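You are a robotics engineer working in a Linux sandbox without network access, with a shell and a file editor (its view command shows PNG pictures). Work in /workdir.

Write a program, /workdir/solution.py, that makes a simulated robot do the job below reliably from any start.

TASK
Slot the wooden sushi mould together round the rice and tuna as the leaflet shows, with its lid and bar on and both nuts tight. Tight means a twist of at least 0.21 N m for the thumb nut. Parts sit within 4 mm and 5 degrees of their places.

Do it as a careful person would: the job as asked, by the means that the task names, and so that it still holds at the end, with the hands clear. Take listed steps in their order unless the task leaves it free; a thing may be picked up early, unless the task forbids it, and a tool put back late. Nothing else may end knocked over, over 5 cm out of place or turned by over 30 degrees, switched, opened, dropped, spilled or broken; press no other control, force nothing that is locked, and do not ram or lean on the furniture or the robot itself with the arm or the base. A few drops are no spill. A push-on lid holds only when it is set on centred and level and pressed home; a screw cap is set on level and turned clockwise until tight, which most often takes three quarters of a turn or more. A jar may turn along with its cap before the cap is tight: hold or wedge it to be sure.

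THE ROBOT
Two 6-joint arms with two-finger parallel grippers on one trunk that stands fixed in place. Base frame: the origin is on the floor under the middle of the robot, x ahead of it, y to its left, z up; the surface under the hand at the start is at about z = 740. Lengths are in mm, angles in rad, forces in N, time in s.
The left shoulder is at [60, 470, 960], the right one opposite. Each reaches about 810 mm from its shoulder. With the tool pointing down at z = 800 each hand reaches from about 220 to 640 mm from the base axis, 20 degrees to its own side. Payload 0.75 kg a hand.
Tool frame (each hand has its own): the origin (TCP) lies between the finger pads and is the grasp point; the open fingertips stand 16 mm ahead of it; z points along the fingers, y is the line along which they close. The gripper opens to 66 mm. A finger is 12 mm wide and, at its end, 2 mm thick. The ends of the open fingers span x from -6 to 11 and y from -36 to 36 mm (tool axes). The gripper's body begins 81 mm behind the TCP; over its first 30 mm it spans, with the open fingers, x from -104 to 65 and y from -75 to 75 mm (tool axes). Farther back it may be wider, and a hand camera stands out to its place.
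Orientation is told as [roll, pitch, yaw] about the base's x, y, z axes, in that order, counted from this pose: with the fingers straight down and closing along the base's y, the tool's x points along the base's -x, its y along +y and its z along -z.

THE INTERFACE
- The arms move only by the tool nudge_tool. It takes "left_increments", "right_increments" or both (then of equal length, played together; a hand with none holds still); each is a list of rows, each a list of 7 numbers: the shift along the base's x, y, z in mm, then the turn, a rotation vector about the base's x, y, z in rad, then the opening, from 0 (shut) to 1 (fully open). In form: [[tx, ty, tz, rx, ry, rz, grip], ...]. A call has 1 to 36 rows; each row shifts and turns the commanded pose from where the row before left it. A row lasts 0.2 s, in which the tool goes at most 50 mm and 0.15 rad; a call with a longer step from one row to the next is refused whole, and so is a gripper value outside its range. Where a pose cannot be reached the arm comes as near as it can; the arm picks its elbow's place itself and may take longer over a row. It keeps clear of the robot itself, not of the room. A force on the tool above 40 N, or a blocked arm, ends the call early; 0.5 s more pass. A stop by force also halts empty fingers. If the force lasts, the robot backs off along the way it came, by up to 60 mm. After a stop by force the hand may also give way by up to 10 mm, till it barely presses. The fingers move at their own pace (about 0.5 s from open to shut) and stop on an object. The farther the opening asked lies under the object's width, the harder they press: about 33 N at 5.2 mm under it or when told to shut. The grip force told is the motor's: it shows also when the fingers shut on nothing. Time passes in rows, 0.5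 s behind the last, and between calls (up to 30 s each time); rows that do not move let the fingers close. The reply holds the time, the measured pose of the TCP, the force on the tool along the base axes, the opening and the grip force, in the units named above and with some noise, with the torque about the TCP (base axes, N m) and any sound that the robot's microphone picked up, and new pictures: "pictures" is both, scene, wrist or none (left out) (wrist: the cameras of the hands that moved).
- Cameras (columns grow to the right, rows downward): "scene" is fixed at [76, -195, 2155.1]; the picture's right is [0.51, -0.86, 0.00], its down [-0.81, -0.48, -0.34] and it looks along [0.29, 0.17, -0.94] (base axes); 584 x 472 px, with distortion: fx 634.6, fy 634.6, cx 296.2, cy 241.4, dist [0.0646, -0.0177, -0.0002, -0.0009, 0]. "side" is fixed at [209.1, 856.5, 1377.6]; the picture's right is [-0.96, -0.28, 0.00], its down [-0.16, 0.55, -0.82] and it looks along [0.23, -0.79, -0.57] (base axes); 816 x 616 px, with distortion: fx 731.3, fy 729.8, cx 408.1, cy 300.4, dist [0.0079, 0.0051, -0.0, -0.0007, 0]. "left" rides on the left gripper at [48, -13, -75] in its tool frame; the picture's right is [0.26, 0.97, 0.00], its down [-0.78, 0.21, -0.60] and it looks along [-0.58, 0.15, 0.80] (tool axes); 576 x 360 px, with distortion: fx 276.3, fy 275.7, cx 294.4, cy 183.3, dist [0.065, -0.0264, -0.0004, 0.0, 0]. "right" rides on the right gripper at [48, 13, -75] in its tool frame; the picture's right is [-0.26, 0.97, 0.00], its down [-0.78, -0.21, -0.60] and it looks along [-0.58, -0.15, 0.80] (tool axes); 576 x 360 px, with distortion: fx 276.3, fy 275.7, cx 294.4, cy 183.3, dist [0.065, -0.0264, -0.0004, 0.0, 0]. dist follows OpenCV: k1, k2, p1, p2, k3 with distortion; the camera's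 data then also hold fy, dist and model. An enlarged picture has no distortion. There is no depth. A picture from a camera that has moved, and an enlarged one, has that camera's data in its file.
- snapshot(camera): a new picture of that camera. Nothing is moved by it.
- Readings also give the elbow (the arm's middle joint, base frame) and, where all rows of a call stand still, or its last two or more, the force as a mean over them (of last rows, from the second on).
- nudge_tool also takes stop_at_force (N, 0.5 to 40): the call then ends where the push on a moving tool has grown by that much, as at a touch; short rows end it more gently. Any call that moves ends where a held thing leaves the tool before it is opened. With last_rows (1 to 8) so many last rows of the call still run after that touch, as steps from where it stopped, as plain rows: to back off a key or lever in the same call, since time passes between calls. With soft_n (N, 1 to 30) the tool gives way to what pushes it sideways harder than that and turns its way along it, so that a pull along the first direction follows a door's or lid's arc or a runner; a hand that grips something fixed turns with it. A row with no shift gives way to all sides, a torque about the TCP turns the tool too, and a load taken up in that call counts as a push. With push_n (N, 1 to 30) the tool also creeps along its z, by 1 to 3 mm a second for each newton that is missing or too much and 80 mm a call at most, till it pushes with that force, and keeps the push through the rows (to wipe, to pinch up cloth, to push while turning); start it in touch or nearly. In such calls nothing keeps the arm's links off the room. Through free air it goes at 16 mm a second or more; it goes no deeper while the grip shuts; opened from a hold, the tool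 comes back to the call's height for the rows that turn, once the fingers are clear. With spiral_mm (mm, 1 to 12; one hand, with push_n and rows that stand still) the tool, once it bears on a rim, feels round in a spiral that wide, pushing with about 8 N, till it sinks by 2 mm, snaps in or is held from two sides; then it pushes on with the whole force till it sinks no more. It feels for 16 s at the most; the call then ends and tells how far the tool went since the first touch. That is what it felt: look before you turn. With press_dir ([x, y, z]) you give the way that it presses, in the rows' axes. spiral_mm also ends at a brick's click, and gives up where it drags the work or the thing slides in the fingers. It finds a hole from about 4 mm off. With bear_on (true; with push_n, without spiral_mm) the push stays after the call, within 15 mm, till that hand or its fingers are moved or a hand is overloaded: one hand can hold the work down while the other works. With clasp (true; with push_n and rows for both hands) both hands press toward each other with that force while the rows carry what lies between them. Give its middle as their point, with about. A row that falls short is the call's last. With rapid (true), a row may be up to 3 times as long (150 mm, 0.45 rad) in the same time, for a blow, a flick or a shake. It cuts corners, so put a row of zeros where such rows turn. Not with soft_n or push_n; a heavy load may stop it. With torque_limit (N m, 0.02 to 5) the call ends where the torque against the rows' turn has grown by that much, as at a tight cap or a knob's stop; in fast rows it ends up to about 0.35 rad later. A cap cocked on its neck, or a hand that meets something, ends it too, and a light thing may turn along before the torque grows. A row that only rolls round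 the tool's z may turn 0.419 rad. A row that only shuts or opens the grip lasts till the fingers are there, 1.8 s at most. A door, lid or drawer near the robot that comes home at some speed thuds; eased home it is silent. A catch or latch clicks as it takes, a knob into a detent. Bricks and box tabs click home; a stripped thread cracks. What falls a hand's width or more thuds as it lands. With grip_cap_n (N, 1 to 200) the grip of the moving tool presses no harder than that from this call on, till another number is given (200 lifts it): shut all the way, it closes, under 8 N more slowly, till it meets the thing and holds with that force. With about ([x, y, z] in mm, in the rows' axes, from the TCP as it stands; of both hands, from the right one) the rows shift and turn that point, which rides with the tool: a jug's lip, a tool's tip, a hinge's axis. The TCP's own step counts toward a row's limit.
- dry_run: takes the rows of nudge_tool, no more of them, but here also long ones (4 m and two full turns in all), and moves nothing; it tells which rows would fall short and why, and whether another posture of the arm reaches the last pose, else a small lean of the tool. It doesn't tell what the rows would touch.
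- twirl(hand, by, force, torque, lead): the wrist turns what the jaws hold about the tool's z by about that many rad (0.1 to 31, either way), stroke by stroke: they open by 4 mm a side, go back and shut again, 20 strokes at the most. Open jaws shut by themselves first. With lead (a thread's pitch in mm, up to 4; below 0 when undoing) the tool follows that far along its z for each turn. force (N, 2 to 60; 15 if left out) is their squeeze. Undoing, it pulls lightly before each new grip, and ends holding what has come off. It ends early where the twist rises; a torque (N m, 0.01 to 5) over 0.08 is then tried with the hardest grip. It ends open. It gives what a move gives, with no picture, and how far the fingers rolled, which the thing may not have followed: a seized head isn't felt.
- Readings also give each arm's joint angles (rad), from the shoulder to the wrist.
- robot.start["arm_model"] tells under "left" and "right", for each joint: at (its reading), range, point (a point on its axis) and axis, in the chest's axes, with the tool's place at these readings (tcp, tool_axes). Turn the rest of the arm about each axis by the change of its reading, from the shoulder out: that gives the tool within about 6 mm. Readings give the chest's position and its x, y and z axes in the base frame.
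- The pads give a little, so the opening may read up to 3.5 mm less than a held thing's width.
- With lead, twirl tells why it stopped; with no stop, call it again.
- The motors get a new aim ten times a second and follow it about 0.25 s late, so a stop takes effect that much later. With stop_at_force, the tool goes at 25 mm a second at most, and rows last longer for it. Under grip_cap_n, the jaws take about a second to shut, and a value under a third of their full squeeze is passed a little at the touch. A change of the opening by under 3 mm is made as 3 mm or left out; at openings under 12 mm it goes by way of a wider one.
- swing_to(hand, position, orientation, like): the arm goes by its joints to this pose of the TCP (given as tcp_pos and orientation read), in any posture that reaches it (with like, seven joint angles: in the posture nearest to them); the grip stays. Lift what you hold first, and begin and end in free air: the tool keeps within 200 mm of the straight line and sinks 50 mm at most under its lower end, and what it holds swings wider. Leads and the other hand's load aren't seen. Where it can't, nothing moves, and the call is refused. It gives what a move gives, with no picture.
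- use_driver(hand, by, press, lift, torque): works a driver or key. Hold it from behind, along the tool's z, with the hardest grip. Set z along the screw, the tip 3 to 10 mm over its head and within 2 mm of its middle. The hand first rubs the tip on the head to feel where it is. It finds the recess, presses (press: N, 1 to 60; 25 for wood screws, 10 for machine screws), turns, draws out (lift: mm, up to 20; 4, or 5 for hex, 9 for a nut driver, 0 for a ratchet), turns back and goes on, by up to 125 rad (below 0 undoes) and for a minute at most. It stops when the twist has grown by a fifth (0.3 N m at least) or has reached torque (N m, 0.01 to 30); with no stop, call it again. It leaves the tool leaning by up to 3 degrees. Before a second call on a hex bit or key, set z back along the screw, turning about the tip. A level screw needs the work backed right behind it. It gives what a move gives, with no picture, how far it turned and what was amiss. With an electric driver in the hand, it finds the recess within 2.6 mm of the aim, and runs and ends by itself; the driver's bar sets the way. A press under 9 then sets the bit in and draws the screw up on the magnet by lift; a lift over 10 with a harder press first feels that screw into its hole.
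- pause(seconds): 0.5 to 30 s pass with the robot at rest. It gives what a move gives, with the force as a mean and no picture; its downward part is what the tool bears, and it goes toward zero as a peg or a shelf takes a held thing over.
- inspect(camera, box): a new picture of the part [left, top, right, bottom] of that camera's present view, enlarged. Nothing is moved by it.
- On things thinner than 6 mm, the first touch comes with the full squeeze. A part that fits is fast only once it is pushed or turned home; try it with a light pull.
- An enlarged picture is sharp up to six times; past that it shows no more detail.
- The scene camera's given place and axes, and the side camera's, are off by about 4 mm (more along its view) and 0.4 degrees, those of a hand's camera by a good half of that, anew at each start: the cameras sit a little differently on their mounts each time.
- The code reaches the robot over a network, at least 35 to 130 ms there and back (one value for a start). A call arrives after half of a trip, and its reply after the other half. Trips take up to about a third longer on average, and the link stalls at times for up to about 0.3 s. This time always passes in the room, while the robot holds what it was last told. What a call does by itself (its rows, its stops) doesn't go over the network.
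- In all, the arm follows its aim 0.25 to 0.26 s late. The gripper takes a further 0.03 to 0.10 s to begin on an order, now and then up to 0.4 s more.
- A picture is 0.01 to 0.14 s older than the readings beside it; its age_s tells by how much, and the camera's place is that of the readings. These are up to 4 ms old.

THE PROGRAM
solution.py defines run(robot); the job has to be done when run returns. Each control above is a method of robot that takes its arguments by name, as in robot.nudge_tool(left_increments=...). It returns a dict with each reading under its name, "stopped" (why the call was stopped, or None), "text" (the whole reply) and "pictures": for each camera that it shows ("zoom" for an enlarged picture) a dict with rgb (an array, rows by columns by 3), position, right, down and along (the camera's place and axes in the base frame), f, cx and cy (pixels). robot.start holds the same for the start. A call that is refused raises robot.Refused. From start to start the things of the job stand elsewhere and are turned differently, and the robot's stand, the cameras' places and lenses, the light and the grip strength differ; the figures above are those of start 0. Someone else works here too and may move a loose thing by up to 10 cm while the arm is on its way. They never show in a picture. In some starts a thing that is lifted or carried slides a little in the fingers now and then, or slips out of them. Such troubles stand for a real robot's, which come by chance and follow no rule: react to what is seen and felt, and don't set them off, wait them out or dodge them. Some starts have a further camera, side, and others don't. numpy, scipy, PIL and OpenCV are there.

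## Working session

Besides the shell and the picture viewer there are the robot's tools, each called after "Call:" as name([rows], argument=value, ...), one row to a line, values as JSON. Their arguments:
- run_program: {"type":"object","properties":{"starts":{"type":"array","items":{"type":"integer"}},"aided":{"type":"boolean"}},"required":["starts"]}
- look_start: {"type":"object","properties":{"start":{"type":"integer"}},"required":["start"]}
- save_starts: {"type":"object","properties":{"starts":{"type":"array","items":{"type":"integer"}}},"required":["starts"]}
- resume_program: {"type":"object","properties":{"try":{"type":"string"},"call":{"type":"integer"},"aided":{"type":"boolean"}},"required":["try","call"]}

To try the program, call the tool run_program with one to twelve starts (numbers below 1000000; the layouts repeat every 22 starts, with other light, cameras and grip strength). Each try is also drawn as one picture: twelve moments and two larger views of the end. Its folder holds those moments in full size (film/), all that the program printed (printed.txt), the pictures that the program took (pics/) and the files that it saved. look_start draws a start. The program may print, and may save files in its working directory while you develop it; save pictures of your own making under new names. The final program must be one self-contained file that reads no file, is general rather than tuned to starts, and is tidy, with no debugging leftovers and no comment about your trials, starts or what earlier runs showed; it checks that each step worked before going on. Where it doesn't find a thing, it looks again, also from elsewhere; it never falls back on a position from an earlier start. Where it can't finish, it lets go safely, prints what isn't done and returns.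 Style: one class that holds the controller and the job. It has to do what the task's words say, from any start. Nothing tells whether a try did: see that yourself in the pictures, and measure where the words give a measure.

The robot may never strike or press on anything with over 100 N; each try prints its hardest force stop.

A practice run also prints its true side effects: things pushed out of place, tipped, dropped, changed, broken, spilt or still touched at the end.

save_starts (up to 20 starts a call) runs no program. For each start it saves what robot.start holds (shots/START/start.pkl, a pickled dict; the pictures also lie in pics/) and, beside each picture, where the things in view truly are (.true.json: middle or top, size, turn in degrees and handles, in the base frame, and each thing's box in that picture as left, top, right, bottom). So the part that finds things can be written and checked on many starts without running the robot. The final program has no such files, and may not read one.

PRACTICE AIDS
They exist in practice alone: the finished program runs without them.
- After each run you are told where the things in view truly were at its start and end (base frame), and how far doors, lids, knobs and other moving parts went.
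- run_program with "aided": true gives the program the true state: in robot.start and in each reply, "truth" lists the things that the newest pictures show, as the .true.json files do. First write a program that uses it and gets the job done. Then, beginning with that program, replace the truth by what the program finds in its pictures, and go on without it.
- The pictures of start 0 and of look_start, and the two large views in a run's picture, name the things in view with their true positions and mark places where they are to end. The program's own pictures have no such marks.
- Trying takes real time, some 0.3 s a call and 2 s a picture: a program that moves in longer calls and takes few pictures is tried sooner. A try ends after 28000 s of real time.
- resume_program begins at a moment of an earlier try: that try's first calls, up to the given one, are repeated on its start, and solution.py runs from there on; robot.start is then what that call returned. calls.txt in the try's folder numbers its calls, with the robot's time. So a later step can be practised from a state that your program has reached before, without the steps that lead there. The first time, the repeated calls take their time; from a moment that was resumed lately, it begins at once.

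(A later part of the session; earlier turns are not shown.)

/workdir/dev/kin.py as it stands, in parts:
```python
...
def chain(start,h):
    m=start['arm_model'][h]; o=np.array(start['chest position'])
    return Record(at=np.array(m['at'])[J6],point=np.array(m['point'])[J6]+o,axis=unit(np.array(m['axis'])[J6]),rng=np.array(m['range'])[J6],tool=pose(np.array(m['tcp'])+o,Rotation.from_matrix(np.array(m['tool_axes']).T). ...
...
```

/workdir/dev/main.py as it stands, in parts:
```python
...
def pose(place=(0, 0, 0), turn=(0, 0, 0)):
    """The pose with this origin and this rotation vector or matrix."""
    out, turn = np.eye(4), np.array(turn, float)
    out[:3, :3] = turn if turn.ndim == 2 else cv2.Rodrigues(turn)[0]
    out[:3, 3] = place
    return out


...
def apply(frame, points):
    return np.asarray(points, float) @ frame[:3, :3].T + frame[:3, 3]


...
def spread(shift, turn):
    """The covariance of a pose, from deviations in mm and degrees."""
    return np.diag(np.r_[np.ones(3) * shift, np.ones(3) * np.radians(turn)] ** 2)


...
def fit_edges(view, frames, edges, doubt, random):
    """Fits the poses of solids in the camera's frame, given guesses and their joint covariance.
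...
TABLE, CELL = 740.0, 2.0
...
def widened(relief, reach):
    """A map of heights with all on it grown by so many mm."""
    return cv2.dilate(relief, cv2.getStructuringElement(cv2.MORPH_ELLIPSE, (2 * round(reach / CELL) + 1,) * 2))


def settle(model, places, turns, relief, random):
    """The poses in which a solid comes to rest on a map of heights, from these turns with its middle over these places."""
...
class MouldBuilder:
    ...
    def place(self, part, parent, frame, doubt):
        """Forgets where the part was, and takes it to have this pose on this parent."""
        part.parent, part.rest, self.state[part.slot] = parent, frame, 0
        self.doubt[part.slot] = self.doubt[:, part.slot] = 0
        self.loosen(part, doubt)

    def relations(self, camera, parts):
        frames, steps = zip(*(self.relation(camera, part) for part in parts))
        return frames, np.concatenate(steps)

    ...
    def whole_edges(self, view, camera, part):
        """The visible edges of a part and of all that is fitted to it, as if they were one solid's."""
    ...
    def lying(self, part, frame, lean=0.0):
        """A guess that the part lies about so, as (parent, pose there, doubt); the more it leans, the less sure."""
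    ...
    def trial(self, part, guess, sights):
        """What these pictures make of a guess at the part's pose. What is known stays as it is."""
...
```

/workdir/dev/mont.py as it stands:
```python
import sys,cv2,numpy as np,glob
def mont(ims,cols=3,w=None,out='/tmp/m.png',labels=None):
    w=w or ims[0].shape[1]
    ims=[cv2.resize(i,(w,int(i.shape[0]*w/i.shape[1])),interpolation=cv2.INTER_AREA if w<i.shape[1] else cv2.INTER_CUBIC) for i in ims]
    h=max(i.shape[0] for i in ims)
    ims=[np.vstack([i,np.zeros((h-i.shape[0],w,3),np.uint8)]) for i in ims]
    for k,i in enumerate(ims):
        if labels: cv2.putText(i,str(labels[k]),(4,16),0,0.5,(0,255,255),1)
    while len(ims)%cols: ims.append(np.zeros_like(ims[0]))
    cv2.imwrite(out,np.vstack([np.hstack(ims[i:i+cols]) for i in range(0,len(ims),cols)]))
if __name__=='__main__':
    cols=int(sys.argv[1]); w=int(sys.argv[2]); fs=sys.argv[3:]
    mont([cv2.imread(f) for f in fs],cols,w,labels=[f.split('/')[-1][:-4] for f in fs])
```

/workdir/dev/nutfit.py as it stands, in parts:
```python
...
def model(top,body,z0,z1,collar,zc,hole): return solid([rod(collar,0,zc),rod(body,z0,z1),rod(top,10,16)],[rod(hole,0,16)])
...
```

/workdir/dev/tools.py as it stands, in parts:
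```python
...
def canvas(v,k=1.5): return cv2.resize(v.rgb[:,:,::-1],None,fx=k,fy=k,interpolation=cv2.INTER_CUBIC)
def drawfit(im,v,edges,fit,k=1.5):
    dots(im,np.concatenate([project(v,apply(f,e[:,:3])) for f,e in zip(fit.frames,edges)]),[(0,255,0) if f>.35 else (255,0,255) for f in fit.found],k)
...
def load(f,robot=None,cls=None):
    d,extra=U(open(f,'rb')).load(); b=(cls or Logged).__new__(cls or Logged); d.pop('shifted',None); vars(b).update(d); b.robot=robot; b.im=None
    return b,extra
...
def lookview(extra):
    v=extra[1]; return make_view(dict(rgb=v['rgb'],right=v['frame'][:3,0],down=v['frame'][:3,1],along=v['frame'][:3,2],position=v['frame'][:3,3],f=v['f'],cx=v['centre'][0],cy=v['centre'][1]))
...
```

```bash
cd /workdir; cut -c1-260 runs/032_start32/log.txt | grep -v "pic " | head -120
```

```text
[2] travel right [  70. -190. 1010.] room 26 try 1 
[7] travel left [  70.  190. 1010.] room 26 try 1 
[12]   clues board [(0.46, [502.0, 124.0], 0), (0.23, [498.0, -284.0], 0), (0.18, [336.0, -2.0], 0)]
[12]   searched 1 0 [0.66]
[12]   find 0.66 0.46455047 [502.  123.2 744. ] [-0.0, -0.0, 1.0]
[12] FOUND board  [502.2 122.9 743.6] merit 0.66 up [-0.0, -0.0, 1.0] 
[12]   clues base [(0.49, [336.0, 152.0], 0), (0.2, [490.0, 146.0], 0), (0.2, [298.0, 78.0], 0)]
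[12]   searched 10 0 [0.56, 0.56, 0.48, 0.48, 0.41, 0.4]
[12]   find 0.56 0.49472848 [351.8 152.3 811.9] [-0.06, 0.02, 1.0]
[12] FOUND base  [352.1 152.2 811.4] merit 0.56 up [-0.06, 0.02, 1.0] ERR[-6.9 10.2 -3.6] yaw -0.2 tilt 3.8/0
[12]   clues bar [(0.52, [562.0, 122.0], 0), (0.42, [556.0, 122.0], 1), (0.21, [568.0, 282.0], 0), (0.2, [556.0, -32.0], 0)]
[12]   searched 1 0 [0.76]
[12]   find 0.76 0.51514333 [560.8 121.1 755.1] [-0.0, 0.0, 1.0]
[12] FOUND bar  [560.8 121.2 755.1] merit 0.76 up [-0.0, 0.0, 1.0] ERR[ 2.7 -1.   2.7] yaw -0.1 tilt 0.1/0
[12]   clues rice [(0.77, [472.0, 540.0], 0), (0.49, [476.0, 538.0], 1), (0.43, [458.0, 522.0], 1), (0.26, [540.0, 486.0], 0)]
[12]   searched 1 0 [0.8]
[12]   find 0.8 0.7729846 [474.1 541.3 758.1] [-0.0, 0.1, 1.0]
[12] FOUND rice  [474.2 541.3 758.2] merit 0.8 up [-0.0, 0.09, 1.0] ERR[3.1 0.1 2.8] yaw -0.3 tilt 5.4/6
[12]   clues lid [(0.59, [582.0, 402.0], 0), (0.47, [576.0, 398.0], 2), (0.4, [568.0, 394.0], 1), (0.4, [568.0, 394.0], 3)]
[12]   searched 1 0 [0.68]
[12]   find 0.71 0.59304 [581.2 400.9 764.1] [-0.01, -0.01, 1.0]
[12] FOUND lid  [581.3 401.1 764. ] merit 0.71 up [-0.01, -0.01, 1.0] ERR[ 3.2 -1.2  2.6] yaw 0.0 tilt 1.0/0
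[12]   clues long wall [(0.67, [380.0, -156.0], 0), (0.55, [436.0, -156.0], 0), (0.26, [380.0, -274.0], 0), (0.14, [390.0, -142.0], 1)]
[12]   searched 1 0 [0.74]
[12]   find 0.74 0.6657387 [ 380.2 -155.9  771.9] [0.0, -0.0, 1.0]
[12] FOUND long wall  [ 380.1 -156.4  771.7] merit 0.74 up [0.0, -0.0, 1.0] ERR[ 3.4 -2.1  1.2] yaw -0.1 tilt 0.2/0
[12]   clues long wall [(0.55, [436.0, -156.0], 0), (0.25, [436.0, -38.0], 0), (0.15, [434.0, -274.0], 0), (0.12, [428.0, -142.0], 1)]
[12]   searched 1 0 [0.74]
[12]   find 0.74 0.55370736 [ 434.9 -157.8  772.3] [-0.0, -0.0, 1.0]
[12] FOUND long wall  [ 434.9 -157.5  772.3] merit 0.74 up [-0.0, -0.0, 1.0] ERR[ 3.4 -1.   1.8] yaw -0.1 tilt 0.2/0
[12]   clues end wall [(0.74, [496.0, -114.0], 0), (0.6, [552.0, -114.0], 0), (0.24, [496.0, -50.0], 0), (0.15, [506.0, -122.0], 1)]
[12]   searched 1 0 [0.71]
[12]   find 0.75 0.7370268 [ 495.8 -114.1  772.6] [-0.0, 0.0, 1.0]
[12] FOUND end wall  [ 495.8 -113.9  772.6] merit 0.75 up [-0.0, 0.0, 1.0] ERR[ 3.3 -1.4  2.1] yaw -0.1 tilt 0.2/0
[12]   clues end wall [(0.6, [550.0, -114.0], 0), (0.2, [550.0, -178.0], 0), (0.19, [552.0, -50.0], 0), (0.12, [558.0, -122.0], 1)]
[12]   searched 1 0 [0.71]
[12]   find 0.72 0.6022058 [ 550.7 -114.9  772.8] [-0.01, 0.0, 1.0]
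[12] FOUND end wall  [ 550.7 -115.   772.8] merit 0.72 up [-0.01, 0.0, 1.0] ERR[ 3.3 -1.5  2.3] yaw -0.1 tilt 0.4/0
[12]   clues tuna [(0.44, [660.0, 400.0], 0), (0.13, [640.0, 442.0], 0), (0.1, [684.0, 360.0], 0)]
[12]   searched 2 1 [0.72, 0.48]
[12]   find 0.72 0.44245508 [660.3 401.  754.1] [0.23, 0.03, 0.97]
[12] FOUND tuna  [660.5 401.  753.6] merit 0.72 up [0.22, 0.04, 0.97] ERR[ 3.  -0.5  3.2] yaw -1.1 tilt 13.2/12
[12]   clues tuna []
[12]   clues nut [(0.49, [600.0, -136.0], 0), (0.49, [600.0, -136.0], 2), (0.45, [620.0, -190.0], 0), (0.45, [620.0, -190.0], 2)]
[12]   searched 10 0 [0.59, 0.52, 0.49, 0.45, 0.35, 0.34]
[12]   find 0.59 0.49444038 [ 600.1 -137.6  756. ] [-0.0, -0.0, 1.0]
[12]   searched 10 0 [0.61, 0.49, 0.44, 0.39, 0.32, 0.3]
[12]   find 0.63 0.44930893 [ 620.  -190.9  756. ] [-0.0, 0.0, 1.0]
[12] FOUND nut  [ 619.9 -190.9  756.1] merit 0.63 up [-0.0, 0.0, 1.0] ERR[ 2.5 -1.5  2.6] yaw -23.3 tilt 0.2/0
[12]   clues nut [(0.49, [600.0, -136.0], 0), (0.49, [600.0, -136.0], 2), (0.41, [594.0, -132.0], 1), (0.41, [594.0, -132.0], 3)]
[12]   searched 10 0 [0.59, 0.5, 0.43, 0.43, 0.36, 0.36]
[12]   find 0.6 0.49445704 [ 600.2 -137.5  756. ] [-0.0, 0.0, 1.0]
[12] FOUND nut  [ 600.2 -137.5  756. ] merit 0.6 up [-0.0, -0.0, 1.0] ERR[ 2.7 -1.1  2.6] yaw -27.3 tilt 0.1/0
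[12] travel left [372.3 111.6 994.6] room 26 try 1 
[40] travel left [388.7 335.3 994.6] room 26 try 1 
[44] travel left [455.9 392.9 994.6] room 26 try 1 
[50] left [ 0.9 -0.3  0.5 -3.4 -1.5  2.9] doubt [0.5 0.4 0.6 0.2 0.7 0.3]
[50] travel left [  70.  190. 1010.] room 26 try 1 
[58] travel right [ 372.3 -112.5  994.2] room 26 try 1 
[62] travel right [ 388.1 -336.   994.2] room 26 try 1 
[66] travel right [ 456.7 -393.2  994.2] room 26 try 1 
[71] right [-0.5  0.1 -0.2  2.3 -0.6  0.5] doubt [0.4 0.3 0.6 0.2 0.6 0.3]
[71] travel right [  70. -190. 1010.] room 26 try 1 
[79]   clues tuna []
[79] travel left [372.3 111.6 994.6] room 26 try 1 
[84]   clues tuna []
[84] travel left [388.7 335.3 994.6] room 26 try 1 
[88]   clues tuna [(0.11, [760.0, 364.0], 0), (0.06, [714.0, 362.0], 0), (0.05, [552.0, 546.0], 0)]
[88] travel left [455.9 392.9 994.6] room 26 try 1 
[94]   clues tuna [(0.22, [346.0, 304.0], 0), (0.14, [312.0, 336.0], 0), (0.06, [306.0, 292.0], 0)]
[94] travel left [275.9 425.3 976.3] room 26 try 1 
[99] travel right [ 256.1   50.8 1021.3] room 26 try 1 
[103]   searched 30 15 [0.63, 0.6, 0.59, 0.57, 0.54, 0.52]
[103]   find 0.63 0.2181703 [347.3 300.9 751.5] [-0.15, 0.01, 0.99]
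[103] travel left [303.4 475.8 976.3] room 26 try 1 
[109] travel right [ 235.1   78.6 1021.3] room 26 try 1 
[111]   searched 30 1 [0.59, 0.29, 0.27, 0.26, 0.25, 0.25]
[111]   find 0.59 0.14193851 [346.6 300.9 751.3] [-0.18, -0.01, 0.98]
[111] FOUND tuna closely [347.  300.8 751.7] merit 0.63 up [-0.15, 0.01, 0.99] ERR[ 2.2 -0.9  4.2] yaw 0.4 tilt 8.5/10
[111] ready? 152.96 [ -24.8 -145.     5.3] [  3.2   1.6 -92.9]
[111] route 8.09 [28. 25. 16. 14. 15. 16. 16. 21. 21. 21. 19. 18. 18. 20. 24. 25. 26.] [ -24.8 -145.  -243.3] [ 147.3 -227.     0. ]
[111] post left 0.07 0.0
[111] post left 0.07 0.0
[111] post right 6.74 0.8
[111] stage 11
[115] travel left [482.3 139.  906.8] room 26 try 1 
[122]   SHIFTED left base [ 1.6 -0.4  1.9 -0.9 -3.3 -0.2]
[131]   close_in [-0.4  1.3 -1.2]
[135]   close_in [-0.4  1.8 -0.1]
[136] travel right [232.6 155.6 901.6] room 26 try 1 
[151]   close_in [ 0.2 -1.2 -0.7]
[156] posts [16.6, 16.6]
[158]   slide [ 3.  -3.8  1.2] [ 2.3 -9.9] [ 1.8 -2.3  0.7] [[6.3, -5.0, -1.8], [2.6, 12.6, -1.9]] [16.6, 16.6]
[160]   slide [ 2.6 -2.9  1.9] [ 2.1 -9.7] [ 3.3 -4.   1.9] [[4.7, -3.3, -1.8], [6.3, 17.4, -0.6]] [16.6, 16.6]
[161]   slide [ 2.5 -1.8  1.8] [ 1. -9.] [ 4.8 -5.1  3. ] [[6.0, -5.3, -1.4], [-4.6, 4.0, 4.2]] [16.6, 16.6]
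[162]   slide [ 2.4 -1.   1.6] [ 1.1 -8.6] [ 6.3 -5.7  4. ] [[6.8, -6.0, -2.2], [-6.9, 2.7, 4.3]] [16.6, 16.6]
[164]   slide [ 2.8 -1.5  1.3] [ 0.5 -8.1] [ 8.  -6.6  4.7] [[8.0, -6.2, -1.7], [-11.9, -2.2, 4.7]] [16.6, 17.0]
[165]   slide [ 1.6 -1.1  0.9] [ 0.2 -8.1] [ 9.  -7.2  5.3] [[6.0, -3.9, -4.5], [-10.0, -1.8, 6.0]] [16.6, 16.6]
[166]   slide [ 0.9 -2.5  0.9] [-0.1 -8. ] [ 9.5 -8.7  5.8] [[7.1, -4.7, -3.3], [-7.5, 4.9, 4.8]] [16.6, 17.0]
[168]   slide [-0.7 -2.2  1.1] [-0.7 -7.4] [  9.1 -10.    6.5] [[8.4, -3.9, -2.5], [2.5, 16.9, -1.4]] [16.6, 16.6]
[169]   slide [-3.6 -1.8  0.5] [-1.4 -7.9] [  7.  -11.1   6.8] [[8.1, -3.5, -3.3], [3.6, 19.7, -1.7]] [16.6, 17.0]
[171]   slide [-3.8 -0.7  0. ] [-2.1 -7.4] [  4.7 -11.5   6.8] [[8.8, -2.2, -2.6], [3.4, 17.2, -1.3]] [16.6, 16.6]
[172]   slide [-2.5  0.2 -0.6] [-2.3 -6.5] [  3.2 -11.3   6.5] [[8.6, -2.7, -2.1], [7.9, 21.9, -0.8]] [16.6, 16.6]
[174]   slide [-1.2  0.7 -0.8] [-2.6 -6. ] [  2.5 -10.9   6. ] [[7.0, -0.4, -2.4], [9.0, 21.4, -1.8]] [16.6, 16.6]
[175]   slide [ 0.1  0.8 -1.4] [-2.6 -5.9] [  2.5 -10.4   5.2] [[4.1, 0.9, -4.8], [3.0, 12.3, -2.1]] [16.6, 16.6]
[186] travel left [469.1 251.  986. ] room 23 try 3 
[192] travel right [ 469.8 -166.1  985.4] room 26 try 1 
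[194] STOP None ['right hand out of reach, approached as far as the arm can: row 3 (row 3: joint 5 at its end (1 is at the shoulder); short by 28.0 mm and 0.0 rad)'] [65.9, 65.9] []
[194] SETBACK the right arm was stopped on its way
[194] MARK setback0 call 113
[194] travel right [  70. -190. 1010.] room 26 try 1 
[195] STOP None ['right hand out of reach, approached as far as the arm can: row 1 (row 1: joint 5 at its end (1 is at the shoulder); short by 12.0 mm and 0.0 rad)'] [65.9, 65.9] []
[195] SETBACK the right arm was stopped on its way
[195] MARK setback1 call 114
[195] travel right [  70. -190. 1010.] room 26 try 1 
[196] STOP None ['right hand out of reach, approached as far as the arm can: row 1 (row 1: joint 5 at its end (1 is at the shoulder); short by 34.0 mm and 0.035 rad)'] [65.9, 65.9] []
[196] SETBACK the right arm was stopped on its way
[196] MARK setback2 call 115
[196] travel right [  70. -190. 1010.] room 26 try 1 
[196] STOP None ['right hand out of reach, approached as far as the arm can: row 1 (row 1: joint 5 at its end (1 is at the shoulder); short by 18.0 mm and 0.017 rad)'] [65.9, 65.9] []
```

View /workdir/runs/032_start32/film.png

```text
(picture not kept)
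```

```bash
cd /workdir; sed -n 105,124p runs/032_start32/calls.txt | cut -c1-330; cd dev; cat > /tmp/t.py <<'E'
from tools import *
np.set_printoptions(precision=2)
for n in range(6):
    b,_=load(f'../runs/032_start32/state/setback{n}.pkl'); a=b.right
    print(a.angles,np.array(b.reply['right_joint angles']),b.reply['right_tcp_pos'],a.trim)
print(a.chain.limits.T, a.chain.axes)
import glob
for f in sorted(glob.glob('../runs/032_start32/look/*.pkl'))[-3:]:
    b,_=load(f); print(f,b.right.angles,b.reply['time'])
E
PYTHONPATH=. python /tmp/t.py
```

```text
105 176.1 s nudge_tool
106 177.3 s nudge_tool
107 178.5 s nudge_tool
108 181.1 s nudge_tool
109 182.3 s nudge_tool
110 184.9 s nudge_tool
111 186.1 s nudge_tool
112 192.4 s nudge_tool
113 193.6 s nudge_tool
114 194.6 s nudge_tool
115 195.5 s nudge_tool
116 196.4 s nudge_tool
117 197.3 s nudge_tool
118 198.2 s nudge_tool
119 199.2 s nudge_tool
120 207.1 s nudge_tool
121 209.1 s nudge_tool
122 210.0 s swing_to
123 217.9 s nudge_tool
124 219.1 s nudge_toolTraceback (most recent call last):
  File "/tmp/t.py", line 1, in <module>
    from tools import *
  File "/workdir/dev/tools.py", line 2, in <module>
    from main import *
  File "/workdir/dev/main.py", line 6, in <module>
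    import cv2
ModuleNotFoundError: No module named 'cv2'
```

```bash
cd /workdir; cut -c1-240 runs/032_start2/log.txt | grep -v "pic \|lower\|align\|close_in\|slide \|twist\|centre\|excess\|hold \|clues\|searched\|  find" | awk 'NR>12' | head -150
```

```text
[11] FOUND tuna  [507.4 421.7 750.8] merit 0.53 up [0.05, 0.18, 0.98] ERR[-1.1 -2.5  4.9] yaw 1.2 tilt 10.6/11
[11] FOUND nut  [ 504.4 -389.2  756. ] merit 0.57 up [-0.0, 0.01, 1.0] ERR[-0.  -1.4  2.1] yaw -58.0 tilt 0.5/0
[11] FOUND nut  [ 329.  -205.6  752.7] merit 0.57 up [-0.99, -0.12, 0.0] ERR[-0.5 -1.8  1.8] yaw -0.3 tilt 89.8/90
[11] travel left [372.5 112.2 994.2] room 26 try 1 
[42] travel left [388.4 335.9 994.2] room 26 try 1 
[46] travel left [456.5 392.9 994.2] room 26 try 1 
[52] left [-0.7 -1.   0.5  3.5 -0.5  1. ] doubt [0.5 0.4 0.6 0.2 0.6 0.3]
[52] travel left [  70.  190. 1010.] room 26 try 1 
[60] travel right [ 372.6 -112.3  994. ] room 26 try 1 
[64] travel right [ 388.4 -336.   994. ] room 26 try 1 
[68] travel right [ 456.7 -392.9  994. ] room 26 try 1 
[74] right [-0.1 -0.3 -0.3 -0.4  2.1  1.5] doubt [0.4 0.3 0.6 0.2 0.6 0.3]
[74] LOST nut
[74] travel right [  70. -190. 1010.] room 26 try 1 
[81] travel right [ 294.4 -334.9  975.7] room 26 try 1 
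[88] travel left [ 125.   -26.5 1021.4] room 26 try 1 
[92] FOUND nut closely [ 331.  -198.6  754.1] merit 0.64 up [-0.99, -0.11, -0.0] ERR[-0.5 -0.9  1.5] yaw -0.7 tilt 90.1/90
[92] ready? 146.83 [  89.4 -149.3    9.2] [ 2.4 -2.5 91.2]
[92] route 8.06 [16. 17. 16. 15. 16. 14. 13. 16. 16. 15. 15. 15. 16. 18. 18. 18. 14.] [  89.4 -149.3  238.8] [  30.5 -227.   471.2]
[92] post left 5.05 0.8
[92] post left 3.12 0.8
[92] post right 0.0 0.0
[92] stage 11
[101] travel left [471.3 -81.4 911.2] room 26 try 1 
[123] travel right [220.  -85.9 896.4] room 26 try 1 
[150] posts [16.7, 16.7]
[180] travel left [467.3 206.4 987.1] room 21 try 3 
[188] travel right [ 467.5 -210.3  987. ] room 26 try 1 
[195] ready? 110.01 [   8.8 -167.7    7.8] [  0.7  -4.4 150.5]
[195] route 2.66 [18. 20. 17. 19. 21. 22. 22. 23. 23. 22. 22. 21. 20. 19. 18. 17. 15.] [   8.8 -167.7  394.1] [  28.9 -227.   471.2]
[195] post left 0.0 0.0
[195] post right 0.0 0.0
[195] stage 17
[197] travel left [389.9 107.7 905.7] room 26 try 1 
[218] travel right [ 265.6 -111.3  899.3] room 26 try 1 
[241] posts [16.7, 16.7]
[279] travel left [409.4 184.7 983.7] room 26 try 1 
[290] travel right [ 409.6 -231.9  983.5] room 26 try 1 
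[296] ready? -12.96 [  31.3 -229.5   -0.6] [   0.2   -0.5 -179.7]
[296] ready? -12.96 [  31.3 -229.5   -0.6] [   0.2   -0.5 -179.7]
[296] MARK ready call 161
[296] PLAN rice left cost 0.8 direct [ 1.  -0.  25.9] pitch -0.3 roll 0 lie 0 gap 62
[298] travel left [275.8 326.6 854.8] room 26 try 1 
[318] travel left [269.9 -24.9 825. ] room 20 try 1 [[277, 324, 859], [350, 264, 799], [397, 191, 799], [415, 115, 799], [401, 47, 799], [354, -3, 816], [271, -25, 825]]
[342]   down [-0.1  0.5  1.1] [0.2 1.  1.1] bottom 0
[346]   RELEASED rice True [-0.1  0.5  1.1 -0.  -0.5 -0.4]
[346]   sits rice [0.4 1.1 1.8]
[346] FINISH rice True [0.4 1.1 1.8]
[346] MARK seat0 call 195
[346] PLAN tuna left cost 0.0 direct [ 3.8  0.  18.2] pitch 0.0 roll 0 lie 0 gap 62
[348] travel left [499.5 282.  857. ] room 26 try 1 
[367] travel left [269.7  26.2 841.8] room 18 try 1 [[500, 282, 800], [455, 213, 791], [434, 152, 791], [421, 101, 791], [400, 61, 791], [355, 35, 814], [269, 26, 842]]
[386]   down [-0.1  0.5  0.9] [0.3 0.6 1.4] bottom 0
[391]   RELEASED tuna True [ 0.8  0.7  0.5 -0.2  0.8  1.1]
[391]   sits tuna [1.4 1.5 1.1]
[391] FINISH tuna True [1.4 1.5 1.1]
[391] MARK seat1 call 228
[391] PLAN tuna left cost 0.4 direct [-1.   0.  19.4] pitch -0.3 roll 0 lie 0 gap 62
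[392] travel left [512.1 432.4 852.8] room 26 try 2 
[402]   displaced? 0.57 [0.48, 0.57, 0.54, 0.45, 0.48, 0.38, 0.47, 0.37]
[402]   SHIFTED left tuna [-0. -0. -0. -0.  0. -0.]
[408]   displaced? 0.51 [0.53, 0.48, 0.39, 0.46, 0.38, 0.37, 0.33, 0.4]
[408]   SHIFTED left tuna [-0.  0. -0.  0.  0. -0.]
[411]   displaced? 0.42 [0.49, 0.47, 0.39, 0.43, 0.37, 0.42, 0.31, 0.4]
[411]   SHIFTED left tuna [0. 0. 0. 0. 0. 0.]
[411] SETBACK the tuna is not where it was
[411] MARK setback0 call 238
[416] LOST tuna
[416] travel right [  70. -190. 1010.] room 26 try 1 
[424] travel left [  70.  190. 1010.] room 26 try 1 
[431] travel left [397.7 510.7 975.9] room 26 try 1 
[438] travel right [ 322.9   45.  1056.8] room 26 try 1 
[443] FOUND tuna closely [512.5 429.9 746.2] merit 0.57 up [0.02, -0.03, 1.0] ERR[ 0.9 -0.9  2.2] yaw 0.5 tilt 1.9/0
[443] travel right [  70. -190. 1010.] room 26 try 1 
[454] travel left [  70.  190. 1010.] room 26 try 1 
[460] travel left [407.4 184.1 984.6] room 26 try 1 
[471] travel right [ 407.5 -232.5  984.4] room 26 try 1 
[479] RECHECK rice [True, True, True] [0.6 1.2 1.9]
[479]   sits rice [0.6 1.2 1.9]
[479] RECHECK tuna [True, True, True] [1.1 1.4 1.2]
[479]   sits tuna [1.1 1.4 1.2]
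[479] MARK ready call 271
[479] SHOVE tuna left [462.9 429.9 758.9] [ 0.  0. -1.] [35.  0.  0.]
[484] travel left [462.9 429.9 848.9] room 26 try 1 
[512] LOST tuna
[512] travel right [  70. -190. 1010.] room 26 try 1 
[519] travel left [  70.  190. 1010.] room 26 try 1 
[526] travel left [431.9 509.9 975.9] room 26 try 1 
[533] travel right [ 346.1   50.8 1056.8] room 26 try 1 
[537] FOUND tuna closely [546.4 430.1 746. ] merit 0.57 up [0.01, -0.02, 1.0] ERR[ 1.9 -0.6  1.4] yaw 0.4 tilt 1.4/0
[537] travel right [  70. -190. 1010.] room 26 try 1 
[549] travel left [  70.  190. 1010.] room 26 try 1 
[555] travel left [407.3 184.  984.8] room 26 try 1 
[566] travel right [ 407.4 -232.6  984.6] room 26 try 1 
[574] RECHECK rice [True, True, True] [0.5 1.3 1.7]
[574]   sits rice [0.5 1.3 1.7]
[574] RECHECK tuna [True, True, True] [1.  1.4 1.2]
[574]   sits tuna [1.  1.4 1.2]
[574] SHOVE tuna left [551.5 400.3 768.5] [ 0.  0. -1.] [-6.1 34.5  0. ]
[580] travel left [551.5 400.3 858.5] room 26 try 1 
[597]   SHIFTED left tuna [ 0.7  4.3  0.1 -0.1  0.  -0.3]
[610] LOST tuna
[610] travel right [  70. -190. 1010.] room 26 try 1 
[618] travel left [  70.  190. 1010.] room 26 try 1 
[628] travel left [419.3 536.2 975.9] room 26 try 1 
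[635] travel right [ 347.1   81.2 1056.8] room 26 try 1 
[640] FOUND tuna closely [545.5 445.3 745.8] merit 0.64 up [0.01, -0.02, 1.0] ERR[ 2.1 -0.4  1.2] yaw 1.4 tilt 1.3/0
[640] travel right [  70. -190. 1010.] room 26 try 1 
[652] travel left [  70.  190. 1010.] room 26 try 1 
[658] travel left [407.2 184.  984.8] room 26 try 1 
[668] travel right [ 407.3 -232.7  984.6] room 26 try 1 
[676] RECHECK rice [True, True, True] [0.5 1.3 1.7]
[676]   sits rice [0.5 1.3 1.7]
[676] RECHECK tuna [True, True, True] [0.9 1.3 1.1]
[676]   sits tuna [0.9 1.3 1.1]
[676] PLAN tuna left cost 0.5 direct [-4.   0.  19.4] pitch -0.3 roll 0 lie 0 gap 62
[679] travel left [541.6 445.  849.9] room 26 try 1 
[702] travel left [269.5 -66.5 843.7] room 18 try 1 [[542, 442, 794], [474, 339, 793], [440, 227, 792], [420, 117, 792], [398, 23, 792], [354, -43, 811], [270, -67, 846]]
[722]   down [ 0.5 -1.2  0.3] [0.5 1.2 0.5] bottom 0
[728]   RELEASED tuna True [-0.3  1.2  0.3  0.8 -0.4  0.1]
[728]   sits tuna [0.4 1.2 0.9]
[728] FINISH tuna True [0.4 1.2 0.9]
[728] MARK seat2 call 393
[728] PLAN long wall right cost 0.0 direct [ 3.8  0.  55.7] pitch 0.0 roll 0 lie 0 gap 28
[728] travel left [407.2 184.  984.9] room 26 try 1 
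[736] travel right [ 383.8 -277.2  895.1] room 26 try 1 
[756]   displaced? 0.62 [0.52, 0.58, 0.45, 0.4, 0.44, 0.4, 0.4, 0.33]
[756]   SHIFTED right long wall [-0. -0. -0.  0.  0.  0.]
[761] travel right [226.3 -20.5 870.9] room 21 try 1 [[383, -276, 839], [394, -143, 834], [388, -79, 832], [367, -59, 883], [333, -60, 883], [285, -55, 883], [226, -21, 883]]
[784]   down [-1.3 -0.2  5.1] [1.4 0.4 5.4] bottom 6.08
[792]   RELEASED long wall True [-2.   0.2  3.5  0.   1.9  0.4]
[796] travel right [238.2 -80.5 860.9] room 26 try 1 
[802]   press 5 [ 1.2  5.  -4.4] [-3.1, -8.3, 7.3]
[807]   press [ 2.   6.3 -4.2] [4.8, 9.4, -0.2]
[812]   PRESSED long wall True [-0.2  0.5 -0.1  0.6 -0.   0.6]
[812]   sits long wall [0.3 1.6 0.2]
[812] FINISH long wall True [0.3 1.6 0.2]
[812] MARK seat3 call 444
[812] PLAN long wall right cost 0.0 direct [ 3.8  0.  55.7] pitch 0.0 roll 0 lie 0 gap 28
[814] travel right [ 438.9 -277.1  895. ] room 26 try 1 
[830]   displaced? 0.58 [0.58, 0.61, 0.36, 0.43, 0.45, 0.29, 0.41, 0.28]
[830]   SHIFTED right long wall [-0. -0.  0.  0. -0. -0.]
[835] travel right [311.7 -19.7 871.3] room 21 try 1 [[440, -277, 839], [372, -288, 836], [355, -258, 835], [366, -201, 846], [379, -133, 835], [369, -67, 829], [312, -20, 884]]
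[862]   down [0.9 0.7 5. ] [1.  1.7 5.1] bottom 5.4
[868]   RELEASED long wall True [-0.3  0.6  2.6  0.8 -0.4  0.1]
[871] travel right [300.    7.5 859.4] room 26 try 1 
[878]   press 5 [ 0.5  2.1 -1.6] [0.2, -1.1, 8.8]
[882]   press [ 1.1  3.1 -1.3] [4.6, 7.6, 0.6]
[887]   PRESSED long wall True [-0.2  0.3 -0.8  0.6  0.1  0.1]
[887]   sits long wall [0.2 0.4 1.1]
```

```bash
cd /workdir/dev; which python; echo $PYTHONPATH; python -c "import cv2; print(cv2.__version__)"; cp /tmp/t.py t.py; python t.py
```

```text
/bin/python
4.12.0
[ 0.93  0.86  0.74  0.37  2.2  -2.57] [ 0.93  0.85  0.    0.74  0.37  2.2  -2.57] [278.6, -78.2, 956.1] [-0.   -0.03 -0.    0.    0.    0.  ]
[ 0.93  0.83  0.74  0.37  2.2  -2.57] [ 0.93  0.83  0.    0.74  0.37  2.2  -2.57] [277.8, -78.0, 967.9] [-0.   -0.03 -0.    0.    0.    0.  ]
[ 0.93  0.79  0.76  0.37  2.19 -2.57] [ 0.93  0.79  0.    0.76  0.37  2.19 -2.57] [275.8, -79.9, 979.5] [-0.   -0.03 -0.    0.    0.    0.  ]
[ 0.93  0.79  0.76  0.38  2.19 -2.56] [ 0.93  0.79  0.    0.76  0.38  2.19 -2.56] [275.2, -79.8, 980.4] [-0.   -0.03 -0.    0.    0.    0.  ]
[ 0.93  0.77  0.76  0.38  2.19 -2.56] [ 0.93  0.77  0.    0.76  0.38  2.19 -2.56] [273.8, -79.8, 992.1] [-0.   -0.03 -0.    0.    0.    0.  ]
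[ 0.94  0.76  0.76  0.38  2.19 -2.55] [ 0.94  0.76  0.    0.76  0.38  2.2  -2.55] [272.4, -79.7, 996.6] [-0.   -0.03 -0.    0.    0.    0.  ]
[[-3.05 -1.82  0.03 -3.05 -1.83 -3.05]
 [ 3.05  1.22  3.11  3.05  2.2   3.05]] [[ 0.    0.    1.  ]
 [-0.89  0.46  0.  ]
 [-0.89  0.46  0.  ]
 [ 0.46  0.88  0.12]
 [-0.89  0.46  0.  ]
 [-0.01 -0.01 -1.  ]]
../runs/032_start32/look/042.pkl [ 1.1   0.98  0.73  0.75  1.21 -1.4 ] 142.5
../runs/032_start32/look/043.pkl [ 1.1   1.08  0.74  0.78  1.14 -1.49] 148.2
../runs/032_start32/look/044.pkl [ 1.1   1.1   0.78  0.81  1.1  -1.54] 151.4
```

```bash
cd /workdir; bash dev/seg.sh 032_start2 390 445 "xxxx" 250 2>/dev/null | head -50; cat dev/seg.sh; cat dev/v.py
```

```text
[391] p80 right tun62/114 tun64/114  ERR[ 0.5 -0.1 0.5] yaw 0.6 tilt 1.0/0
[391] p81 left tun66/92 tun67/92  ERR[ 0.1 0.7 -0. ] yaw 0.3 tilt 0.9/0
[391] RELEASED tuna True [ 0.8 0.7 0.5 -0.2 0.8 1.1]
[391] sits tuna [1.4 1.5 1.1]
[391] FINISH tuna True [1.4 1.5 1.1]
[391] MARK seat1 call 228
[391] PLAN tuna left cost 0.4 direct [-1. 0. 19.4] pitch -0.3 roll 0 lie 0 gap 62
[392] travel left [512.1 432.4 852.8] room 26 try 2 
[402] displaced? 0.57 [0.48, 0.57, 0.54, 0.45, 0.48, 0.38, 0.47, 0.37]
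[402] SHIFTED left tuna [-0. -0. -0. -0. 0. -0.]
[402] p82 left tun64/51 tun58/51  ERR[ 0.9 -0.8 5.5] yaw 1.0 tilt 10.1/0
[408] displaced? 0.51 [0.53, 0.48, 0.39, 0.46, 0.38, 0.37, 0.33, 0.4]
[408] SHIFTED left tuna [-0. 0. -0. 0. 0. -0.]
[408] p83 left tun55/96 tun51/96  ERR[ 0.9 -0.8 5.5] yaw 1.0 tilt 10.1/0
[411] displaced? 0.42 [0.49, 0.47, 0.39, 0.43, 0.37, 0.42, 0.31, 0.4]
[411] SHIFTED left tuna [0. 0. 0. 0. 0. 0.]
[411] p84 left tun50/107 tun43/107  ERR[ 0.9 -0.8 5.6] yaw 1.0 tilt 10.1/0
[411] SETBACK the tuna is not where it was
[411] MARK setback0 call 238
[416] LOST tuna
[416] travel right [ 70. -190. 1010.] room 26 try 1 
[424] travel left [ 70. 190. 1010.] room 26 try 1 
[431] clues tuna [(0.67, [510.0, 430.0], 0), (0.17, [464.0, 430.0], 0), (0.16, [556.0, 430.0], 0)]
[431] travel left [397.7 510.7 975.9] room 26 try 1 
[438] travel right [ 322.9 45. 1056.8] room 26 try 1 
[443] pic 85 scene boa74/263 bas55/288 bar72/91 ric73/27 lid51/69 lon62/78 lon62/78 end68/42 end66/42 tun80/29 nut75/25 nut49/18 |
[443] pic 86 left boa78/142 bas81/15 lid68/77 |
[443] pic 87 right boa77/107 bar82/88 lid65/55 |
[443] pic 88 scene
[443] pic 89 left
[443] searched 141 7 [0.57, 0.57, 0.57, 0.52, 0.52, 0.45]
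[443] find 0.57 0.67460406 [512.6 430. 746.1] [0.02, -0.02, 1.0]
[443] FOUND tuna closely [512.5 429.9 746.2] merit 0.57 up [0.02, -0.03, 1.0] ERR[ 0.9 -0.9 2.2] yaw 0.5 tilt 1.9/0
[443] travel right [ 70. -190. 1010.] room 26 try 1 
#!/bin/bash
# seg.sh RUN t0 t1 [grep -v pattern]
awk -v a=$2 -v b=$3 '{t=substr($1,2)+0} t>=a&&t<=b' /workdir/runs/$1/log.txt | grep -Ev "${4:-zzzz}" | sed -E -e 's/  +/ /g' -e 's/pic ([0-9]+) ([a-z]+) .*\| (.*)\| (.*)\| ERR/p\1 \2 \3\4 ERR/' -e 's/STOP time.*stopped/STOP/' | cut -c1-${5:-130}
import sys; sys.path.insert(0,'/workdir/dev')
from tools import *
# v.py RUN cols width n1 n2 ... [c:l,t,r,b fractions]
run=sys.argv[1]; ims=[];L=[]; crop=None
for a in sys.argv[4:]:
    if a.startswith('c:'): crop=[float(x) for x in a[2:].split(',')]; continue
    if a.startswith('r'): b,e=load(f'/workdir/runs/{run}/look/{int(a[1:]):03d}.pkl'); im=cv2.resize(e[1]['rgb'][:,:,::-1],None,fx=1.5,fy=1.5,interpolation=cv2.INTER_CUBIC)
    elif a.startswith('s'):
        import glob; f=min(glob.glob(f'/workdir/runs/{run}/side/*.jpg'),key=lambda f:abs(int(f[-8:-4])-int(a[1:]))); im=cv2.imread(f)
    else:
        import glob; im=cv2.imread(glob.glob(f'/workdir/runs/{run}/fit/{int(a):03d}_*')[0])
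    if crop: h,w=im.shape[:2]; im=im[int(crop[1]*h):int(crop[3]*h),int(crop[0]*w):int(crop[2]*w)]
    ims.append(im); L.append(a)
mont(ims,int(sys.argv[2]),int(sys.argv[3]),labels=L)
```

```bash
cd /workdir; cut -c1-220 runs/032_start2/log.txt | grep -v "pic \|lower\|align\|close_in\|slide \|twist\|centre\|excess\|hold \|clues\|searched\|  find\|travel.*try . $\|press \|sits\|MARK" | awk -F'[][]' '$2>887' | head -120
```

```text
[914] travel right [ 260.8 -110.2  893.6] room 20 try 1 [[498, -235, 834], [455, -172, 830], [435, -132, 824], [422, -110, 824], [399, -101, 834], [351, -103, 885], [261, -110, 894]]
[928]   SHIFTED right end wall [ 0.4 -0.1 -7.4 -0.  -0.7  0.4]
[949]   down [ 0.2 -0.6  5.4] [0.5 0.8 5.7] bottom 4.71
[956]   RELEASED end wall True [-0.2  0.1  4.9 -0.3  0.4  0.2]
[978]   PRESSED end wall True [-0.4  0.1  0.5 -0.1 -0.   0.3]
[978] FINISH end wall True [0.5 0.4 0.6]
[978] PLAN end wall right cost 1.9 direct [10.3  0.  48.6] pitch 0.45 roll 0 lie 0 gap 28
[1004]   displaced? 0.58 [0.47, 0.54, 0.44, 0.32, 0.48, 0.4, 0.38, 0.49]
[1004]   SHIFTED right end wall [-0. -0. -0. -0.  0.  0.]
[1009] travel right [259.1  61.9 891.8] room 20 try 2 [[553, -237, 892], [533, -202, 892], [511, -168, 892], [488, -135, 892], [463, -105, 892], [437, -75, 892], [409, -47, 892], [379, -20, 892], [348, 5, 892], [314, 29,
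[1052]   down [ 0.6 -0.2 13.9] [ 1.   0.3 14.2] bottom 11.78
[1059]   RELEASED end wall True [ 0.1 -0.6 13.8 -0.4  0.1  0.4]
[1080]   PRESSED end wall True [ 0.1 -0.6  0.2 -0.4 -0.2 -0.2]
[1080] FINISH end wall True [0.8 0.1 0.5]
[1080] PLAN lid left cost 0.8 direct [-3.4  0.  35.9] pitch -0.45 roll 0 lie 0 gap 40
[1105]   displaced? 0.65 [0.59, 0.61, 0.46, 0.37, 0.43, 0.35, 0.44, 0.33]
[1105]   SHIFTED left lid [-0.  0. -0.  0.  0.  0.]
[1110] travel left [269.1 -21.4 879.8] room 21 try 1 [[641, 325, 818], [554, 302, 810], [496, 239, 810], [453, 156, 810], [409, 72, 810], [353, 7, 871], [269, -21, 880]]
[1128]   down [-0.2 -0.3 -0.2] [0.4 0.7 0.8] bottom 0
[1134]   RELEASED lid True [ 0.8  0.5  0.1 -0.1  0.1 -0.1]
[1134] FINISH lid True [0.9 0.7 0.4]
[1134] PLAN bar left cost 7.8 direct [-7.9  0.  23.2] pitch -0.75 roll 0.2 lie 0 gap 42
[1154] travel left [268.6 -18.3 931. ] room 18 try 1 [[553, 13, 803], [517, 23, 802], [482, 25, 801], [444, 19, 801], [399, 9, 811], [341, -4, 868], [268, -18, 931]]
[1179]   SHIFTED left bar [-0.9 -0.1 -3.   0.1  0.4  0.2]
[1189]   SHIFTED left bar [-2.2  0.   0.   0.1  4.4  0.2]
[1189]   down [-0.2 -0.5  9.1] [ 1.1  0.9 19.1] bottom 0
[1194]   RELEASED bar True [-0.1  0.4  8.7  0.   3.8  0.2]
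[1218]   PRESSED bar True [-1.9  1.   1.8 -0.3  1.9 -1. ]
[1239]   PRESSED bar True [-1.8  1.   1.6 -0.4  1.7 -1. ]
[1260]   PRESSED bar True [ 0.2  0.3  0.4 -0.   0.2  0.2]
[1260] FINISH bar True [0.3 0.9 1. ]
[1260] PLAN nut right cost 13.4 over [12.  11.3  8. ] pitch 0.6 roll 0 lie 1 gap 32
[1294] HANDOVER [ 0.   0.  19.7] 0.0 [[  0.1   0.7  -0.7]
[1302] travel right [346.2 -20.3 962.6] room 26 try 1 [[334, -202, 963], [333, -183, 963], [331, -165, 963], [331, -147, 963], [330, -129, 962], [330, -113, 962], [331, -97, 962], [332, -81, 962], [334, -67, 962], [336, 
[1357]   spot [269.3  -3.9 850.5] 1.33
[1357] travel left [269.   -4.5 907.7] room 26 try 2 [[355, -3, 954], [326, -12, 955], [303, -15, 956], [287, -14, 956], [277, -10, 955], [271, -6, 955]]
[1370]   down [-0.3 -0.3  0.1] [0.4 0.4 0.2] bottom 0
[1375]   RELEASED nut True [ 0.2 -0.3  0.3 -0.  -0.5 -0.2]
[1375] PLAN nut right cost 0.0 direct [ 0.   0.  19.7] pitch 0.0 roll 0 lie 0 gap 46
[1406] travel right [ 269.7 -149.9  924.7] room 20 try 1 [[269, -5, 903], [269, -20, 894], [269, -27, 894], [269, -34, 894], [269, -51, 894], [269, -86, 894], [269, -150, 925]]
[1427]   down [-0.2 -0.2  1. ] [0.3 0.3 1.1] bottom 0
[1433]   RELEASED nut True [-0.2  0.1  1.1  0.2 -0.1  0.2]
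[1455] STROKE 0 0 2.7 28.6 0.04 [0.7, 0.1, 4.7]
[1485] STROKE 1 0 2.7 29.1 0.0 [2.6, 2.1, 1.5]
[1515] STROKE 2 0 2.7 29.3 0.02 [3.1, 2.5, 4.9]
[1541] STROKE 3 0 2.69 28.6 0.07 [2.0, 2.0, 2.2]
[1572] STROKE 4 0 2.69 28.6 0.08 [2.3, 3.0, -0.4]
[1599] STROKE 5 0 2.7 29.3 0.08 [2.3, 3.6, 0.2]
[1625] STROKE 6 0 2.69 29.3 0.13 [0.6, -1.3, -0.5]
[1643] STOP stopped in row 3 (right hand): the torque grew by the amount asked; the commanded pose is now the measured one [] [65.9, 28.6] []
[1643] STROKE 7 3 -2.56 28.6 0.17 [-0.5, -1.2, 2.4]
[1677] TIGHT True [-126.2   -0.1  110.9]
[1677] FINISH nut True [0.3 0.1 0.9]
[1677]   spot [268.7  -5.1 850.2] 4.67
[1677] PLAN nut right cost 6.0 aside [ 0.   0.  19.7] pitch 0.0 roll 0 lie 0 gap 46
[1699]   spot [268.7  -5.1 850.2] 4.6
[1699] travel right [268.8  -4.8 906.7] room 20 try 1 [[506, -381, 802], [468, -303, 799], [447, -220, 799], [430, -141, 793], [404, -73, 793], [355, -25, 831], [269, -5, 907]]
[1712]   down [ 0.6 -0.7  0.1] [0.7 0.9 0.2] bottom 0
[1718]   RELEASED nut True [-1.1 -0.4  0.2 -0.1  0.4 -0.2]
[1718] PLAN nut left cost 0.1 direct [ 0.   0.  19.7] pitch 0.0 roll 0 lie 0 gap 46
[1755] travel left [268.6 101.7 925.4] room 19 try 1 [[268, -4, 904], [269, 5, 895], [269, 9, 895], [269, 14, 895], [269, 26, 895], [268, 53, 895], [268, 102, 925]]
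[1775]   down [-0.1 -0.3  1.6] [0.1 0.4 1.6] bottom 0
[1780]   RELEASED nut True [ 0.1 -0.3  1.6  0.  -0.   0. ]
[1799] STROKE 0 0 -2.7 29.0 0.05 [0.0, 0.3, 4.4]
[1827] STROKE 1 0 -2.69 28.6 0.03 [1.5, -1.5, 2.5]
[1856] STROKE 2 0 -2.69 29.3 0.06 [0.7, 1.0, 0.9]
[1887] STROKE 3 0 -2.69 29.3 0.08 [-0.3, 3.0, 0.5]
[1917] STROKE 4 0 -2.7 28.6 0.03 [0.9, 0.7, 2.7]
[1943] STROKE 5 0 -2.69 28.6 0.05 [2.1, -2.1, 0.0]
[1972] STROKE 6 0 -2.68 29.3 0.24 [0.6, -1.4, 3.1]
[1990] STOP stopped in row 3 (left hand): the torque grew by the amount asked; the commanded pose is now the measured one [] [29.3, 65.9] []
[1990] STROKE 7 3 2.62 29.3 0.03 [0.1, -1.1, 0.3]
[2053] TIGHT True [126.2   0.  111.2]
[2053] FINISH nut True [0.2 0.  1.2]
```

```bash
cd /workdir/dev; cat > t.py <<'E'
from tools import *
np.set_printoptions(precision=2)
run='../runs/032_start32'
b,e=load(f'{run}/look/003.pkl'); b.quiet=True; v=lookview(e); part=b.base
print([p.name for p in b.parts], v.size, v.f)
relief=b.relief(part)
for dx in (-16,-8,0,8,16):
    t=time.time()
    f=settle(part.model,np.array([[352.+dx,152,740]]),np.array([pose(turn=Z*np.radians(-4))[:3,:3]]),-widened(-relief,CELL),b.random)[0]
    f=pose(-X*dx)@f
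    r=b.trial(part,b.lying(part,f),[(b.scene,v)])
    print(dx,f[:3,2],'->',round(r.merit,2),r.frame[:3,2],apply(r.frame,part.model.middle),round(time.time()-t,2))
im=canvas(v); b.place(part,*r.guess); e=[b.whole_edges(v,b.scene,part)]; fr,st=b.relations(b.scene,[part]); fit=fit_edges(v,fr,e,spread(.3,.1),b.random); drawfit(im,v,e,fit); cv2.imwrite('/tmp/m.png',im)
E
python t.py
```

```text
['board'] [584 475] 1082.6
-16 [-0.05  0.    1.  ] -> 0.57 [-0.07  0.03  1.  ] [351.13 152.75 811.53] 0.12
-8 [-0.01  0.    1.  ] -> 0.62 [ 0. -0.  1.] [356.07 150.41 813.19] 0.1
0 [-0.04  0.    1.  ] -> 0.56 [-0.05  0.01  1.  ] [353.38 151.23 813.27] 0.1
8 [0. 0. 1.] -> 0.62 [ 0. -0.  1.] [355.32 150.36 813.41] 0.1
16 [-0.01 -0.    1.  ] -> 0.62 [-0. -0.  1.] [355.69 150.48 813.42] 0.1
```

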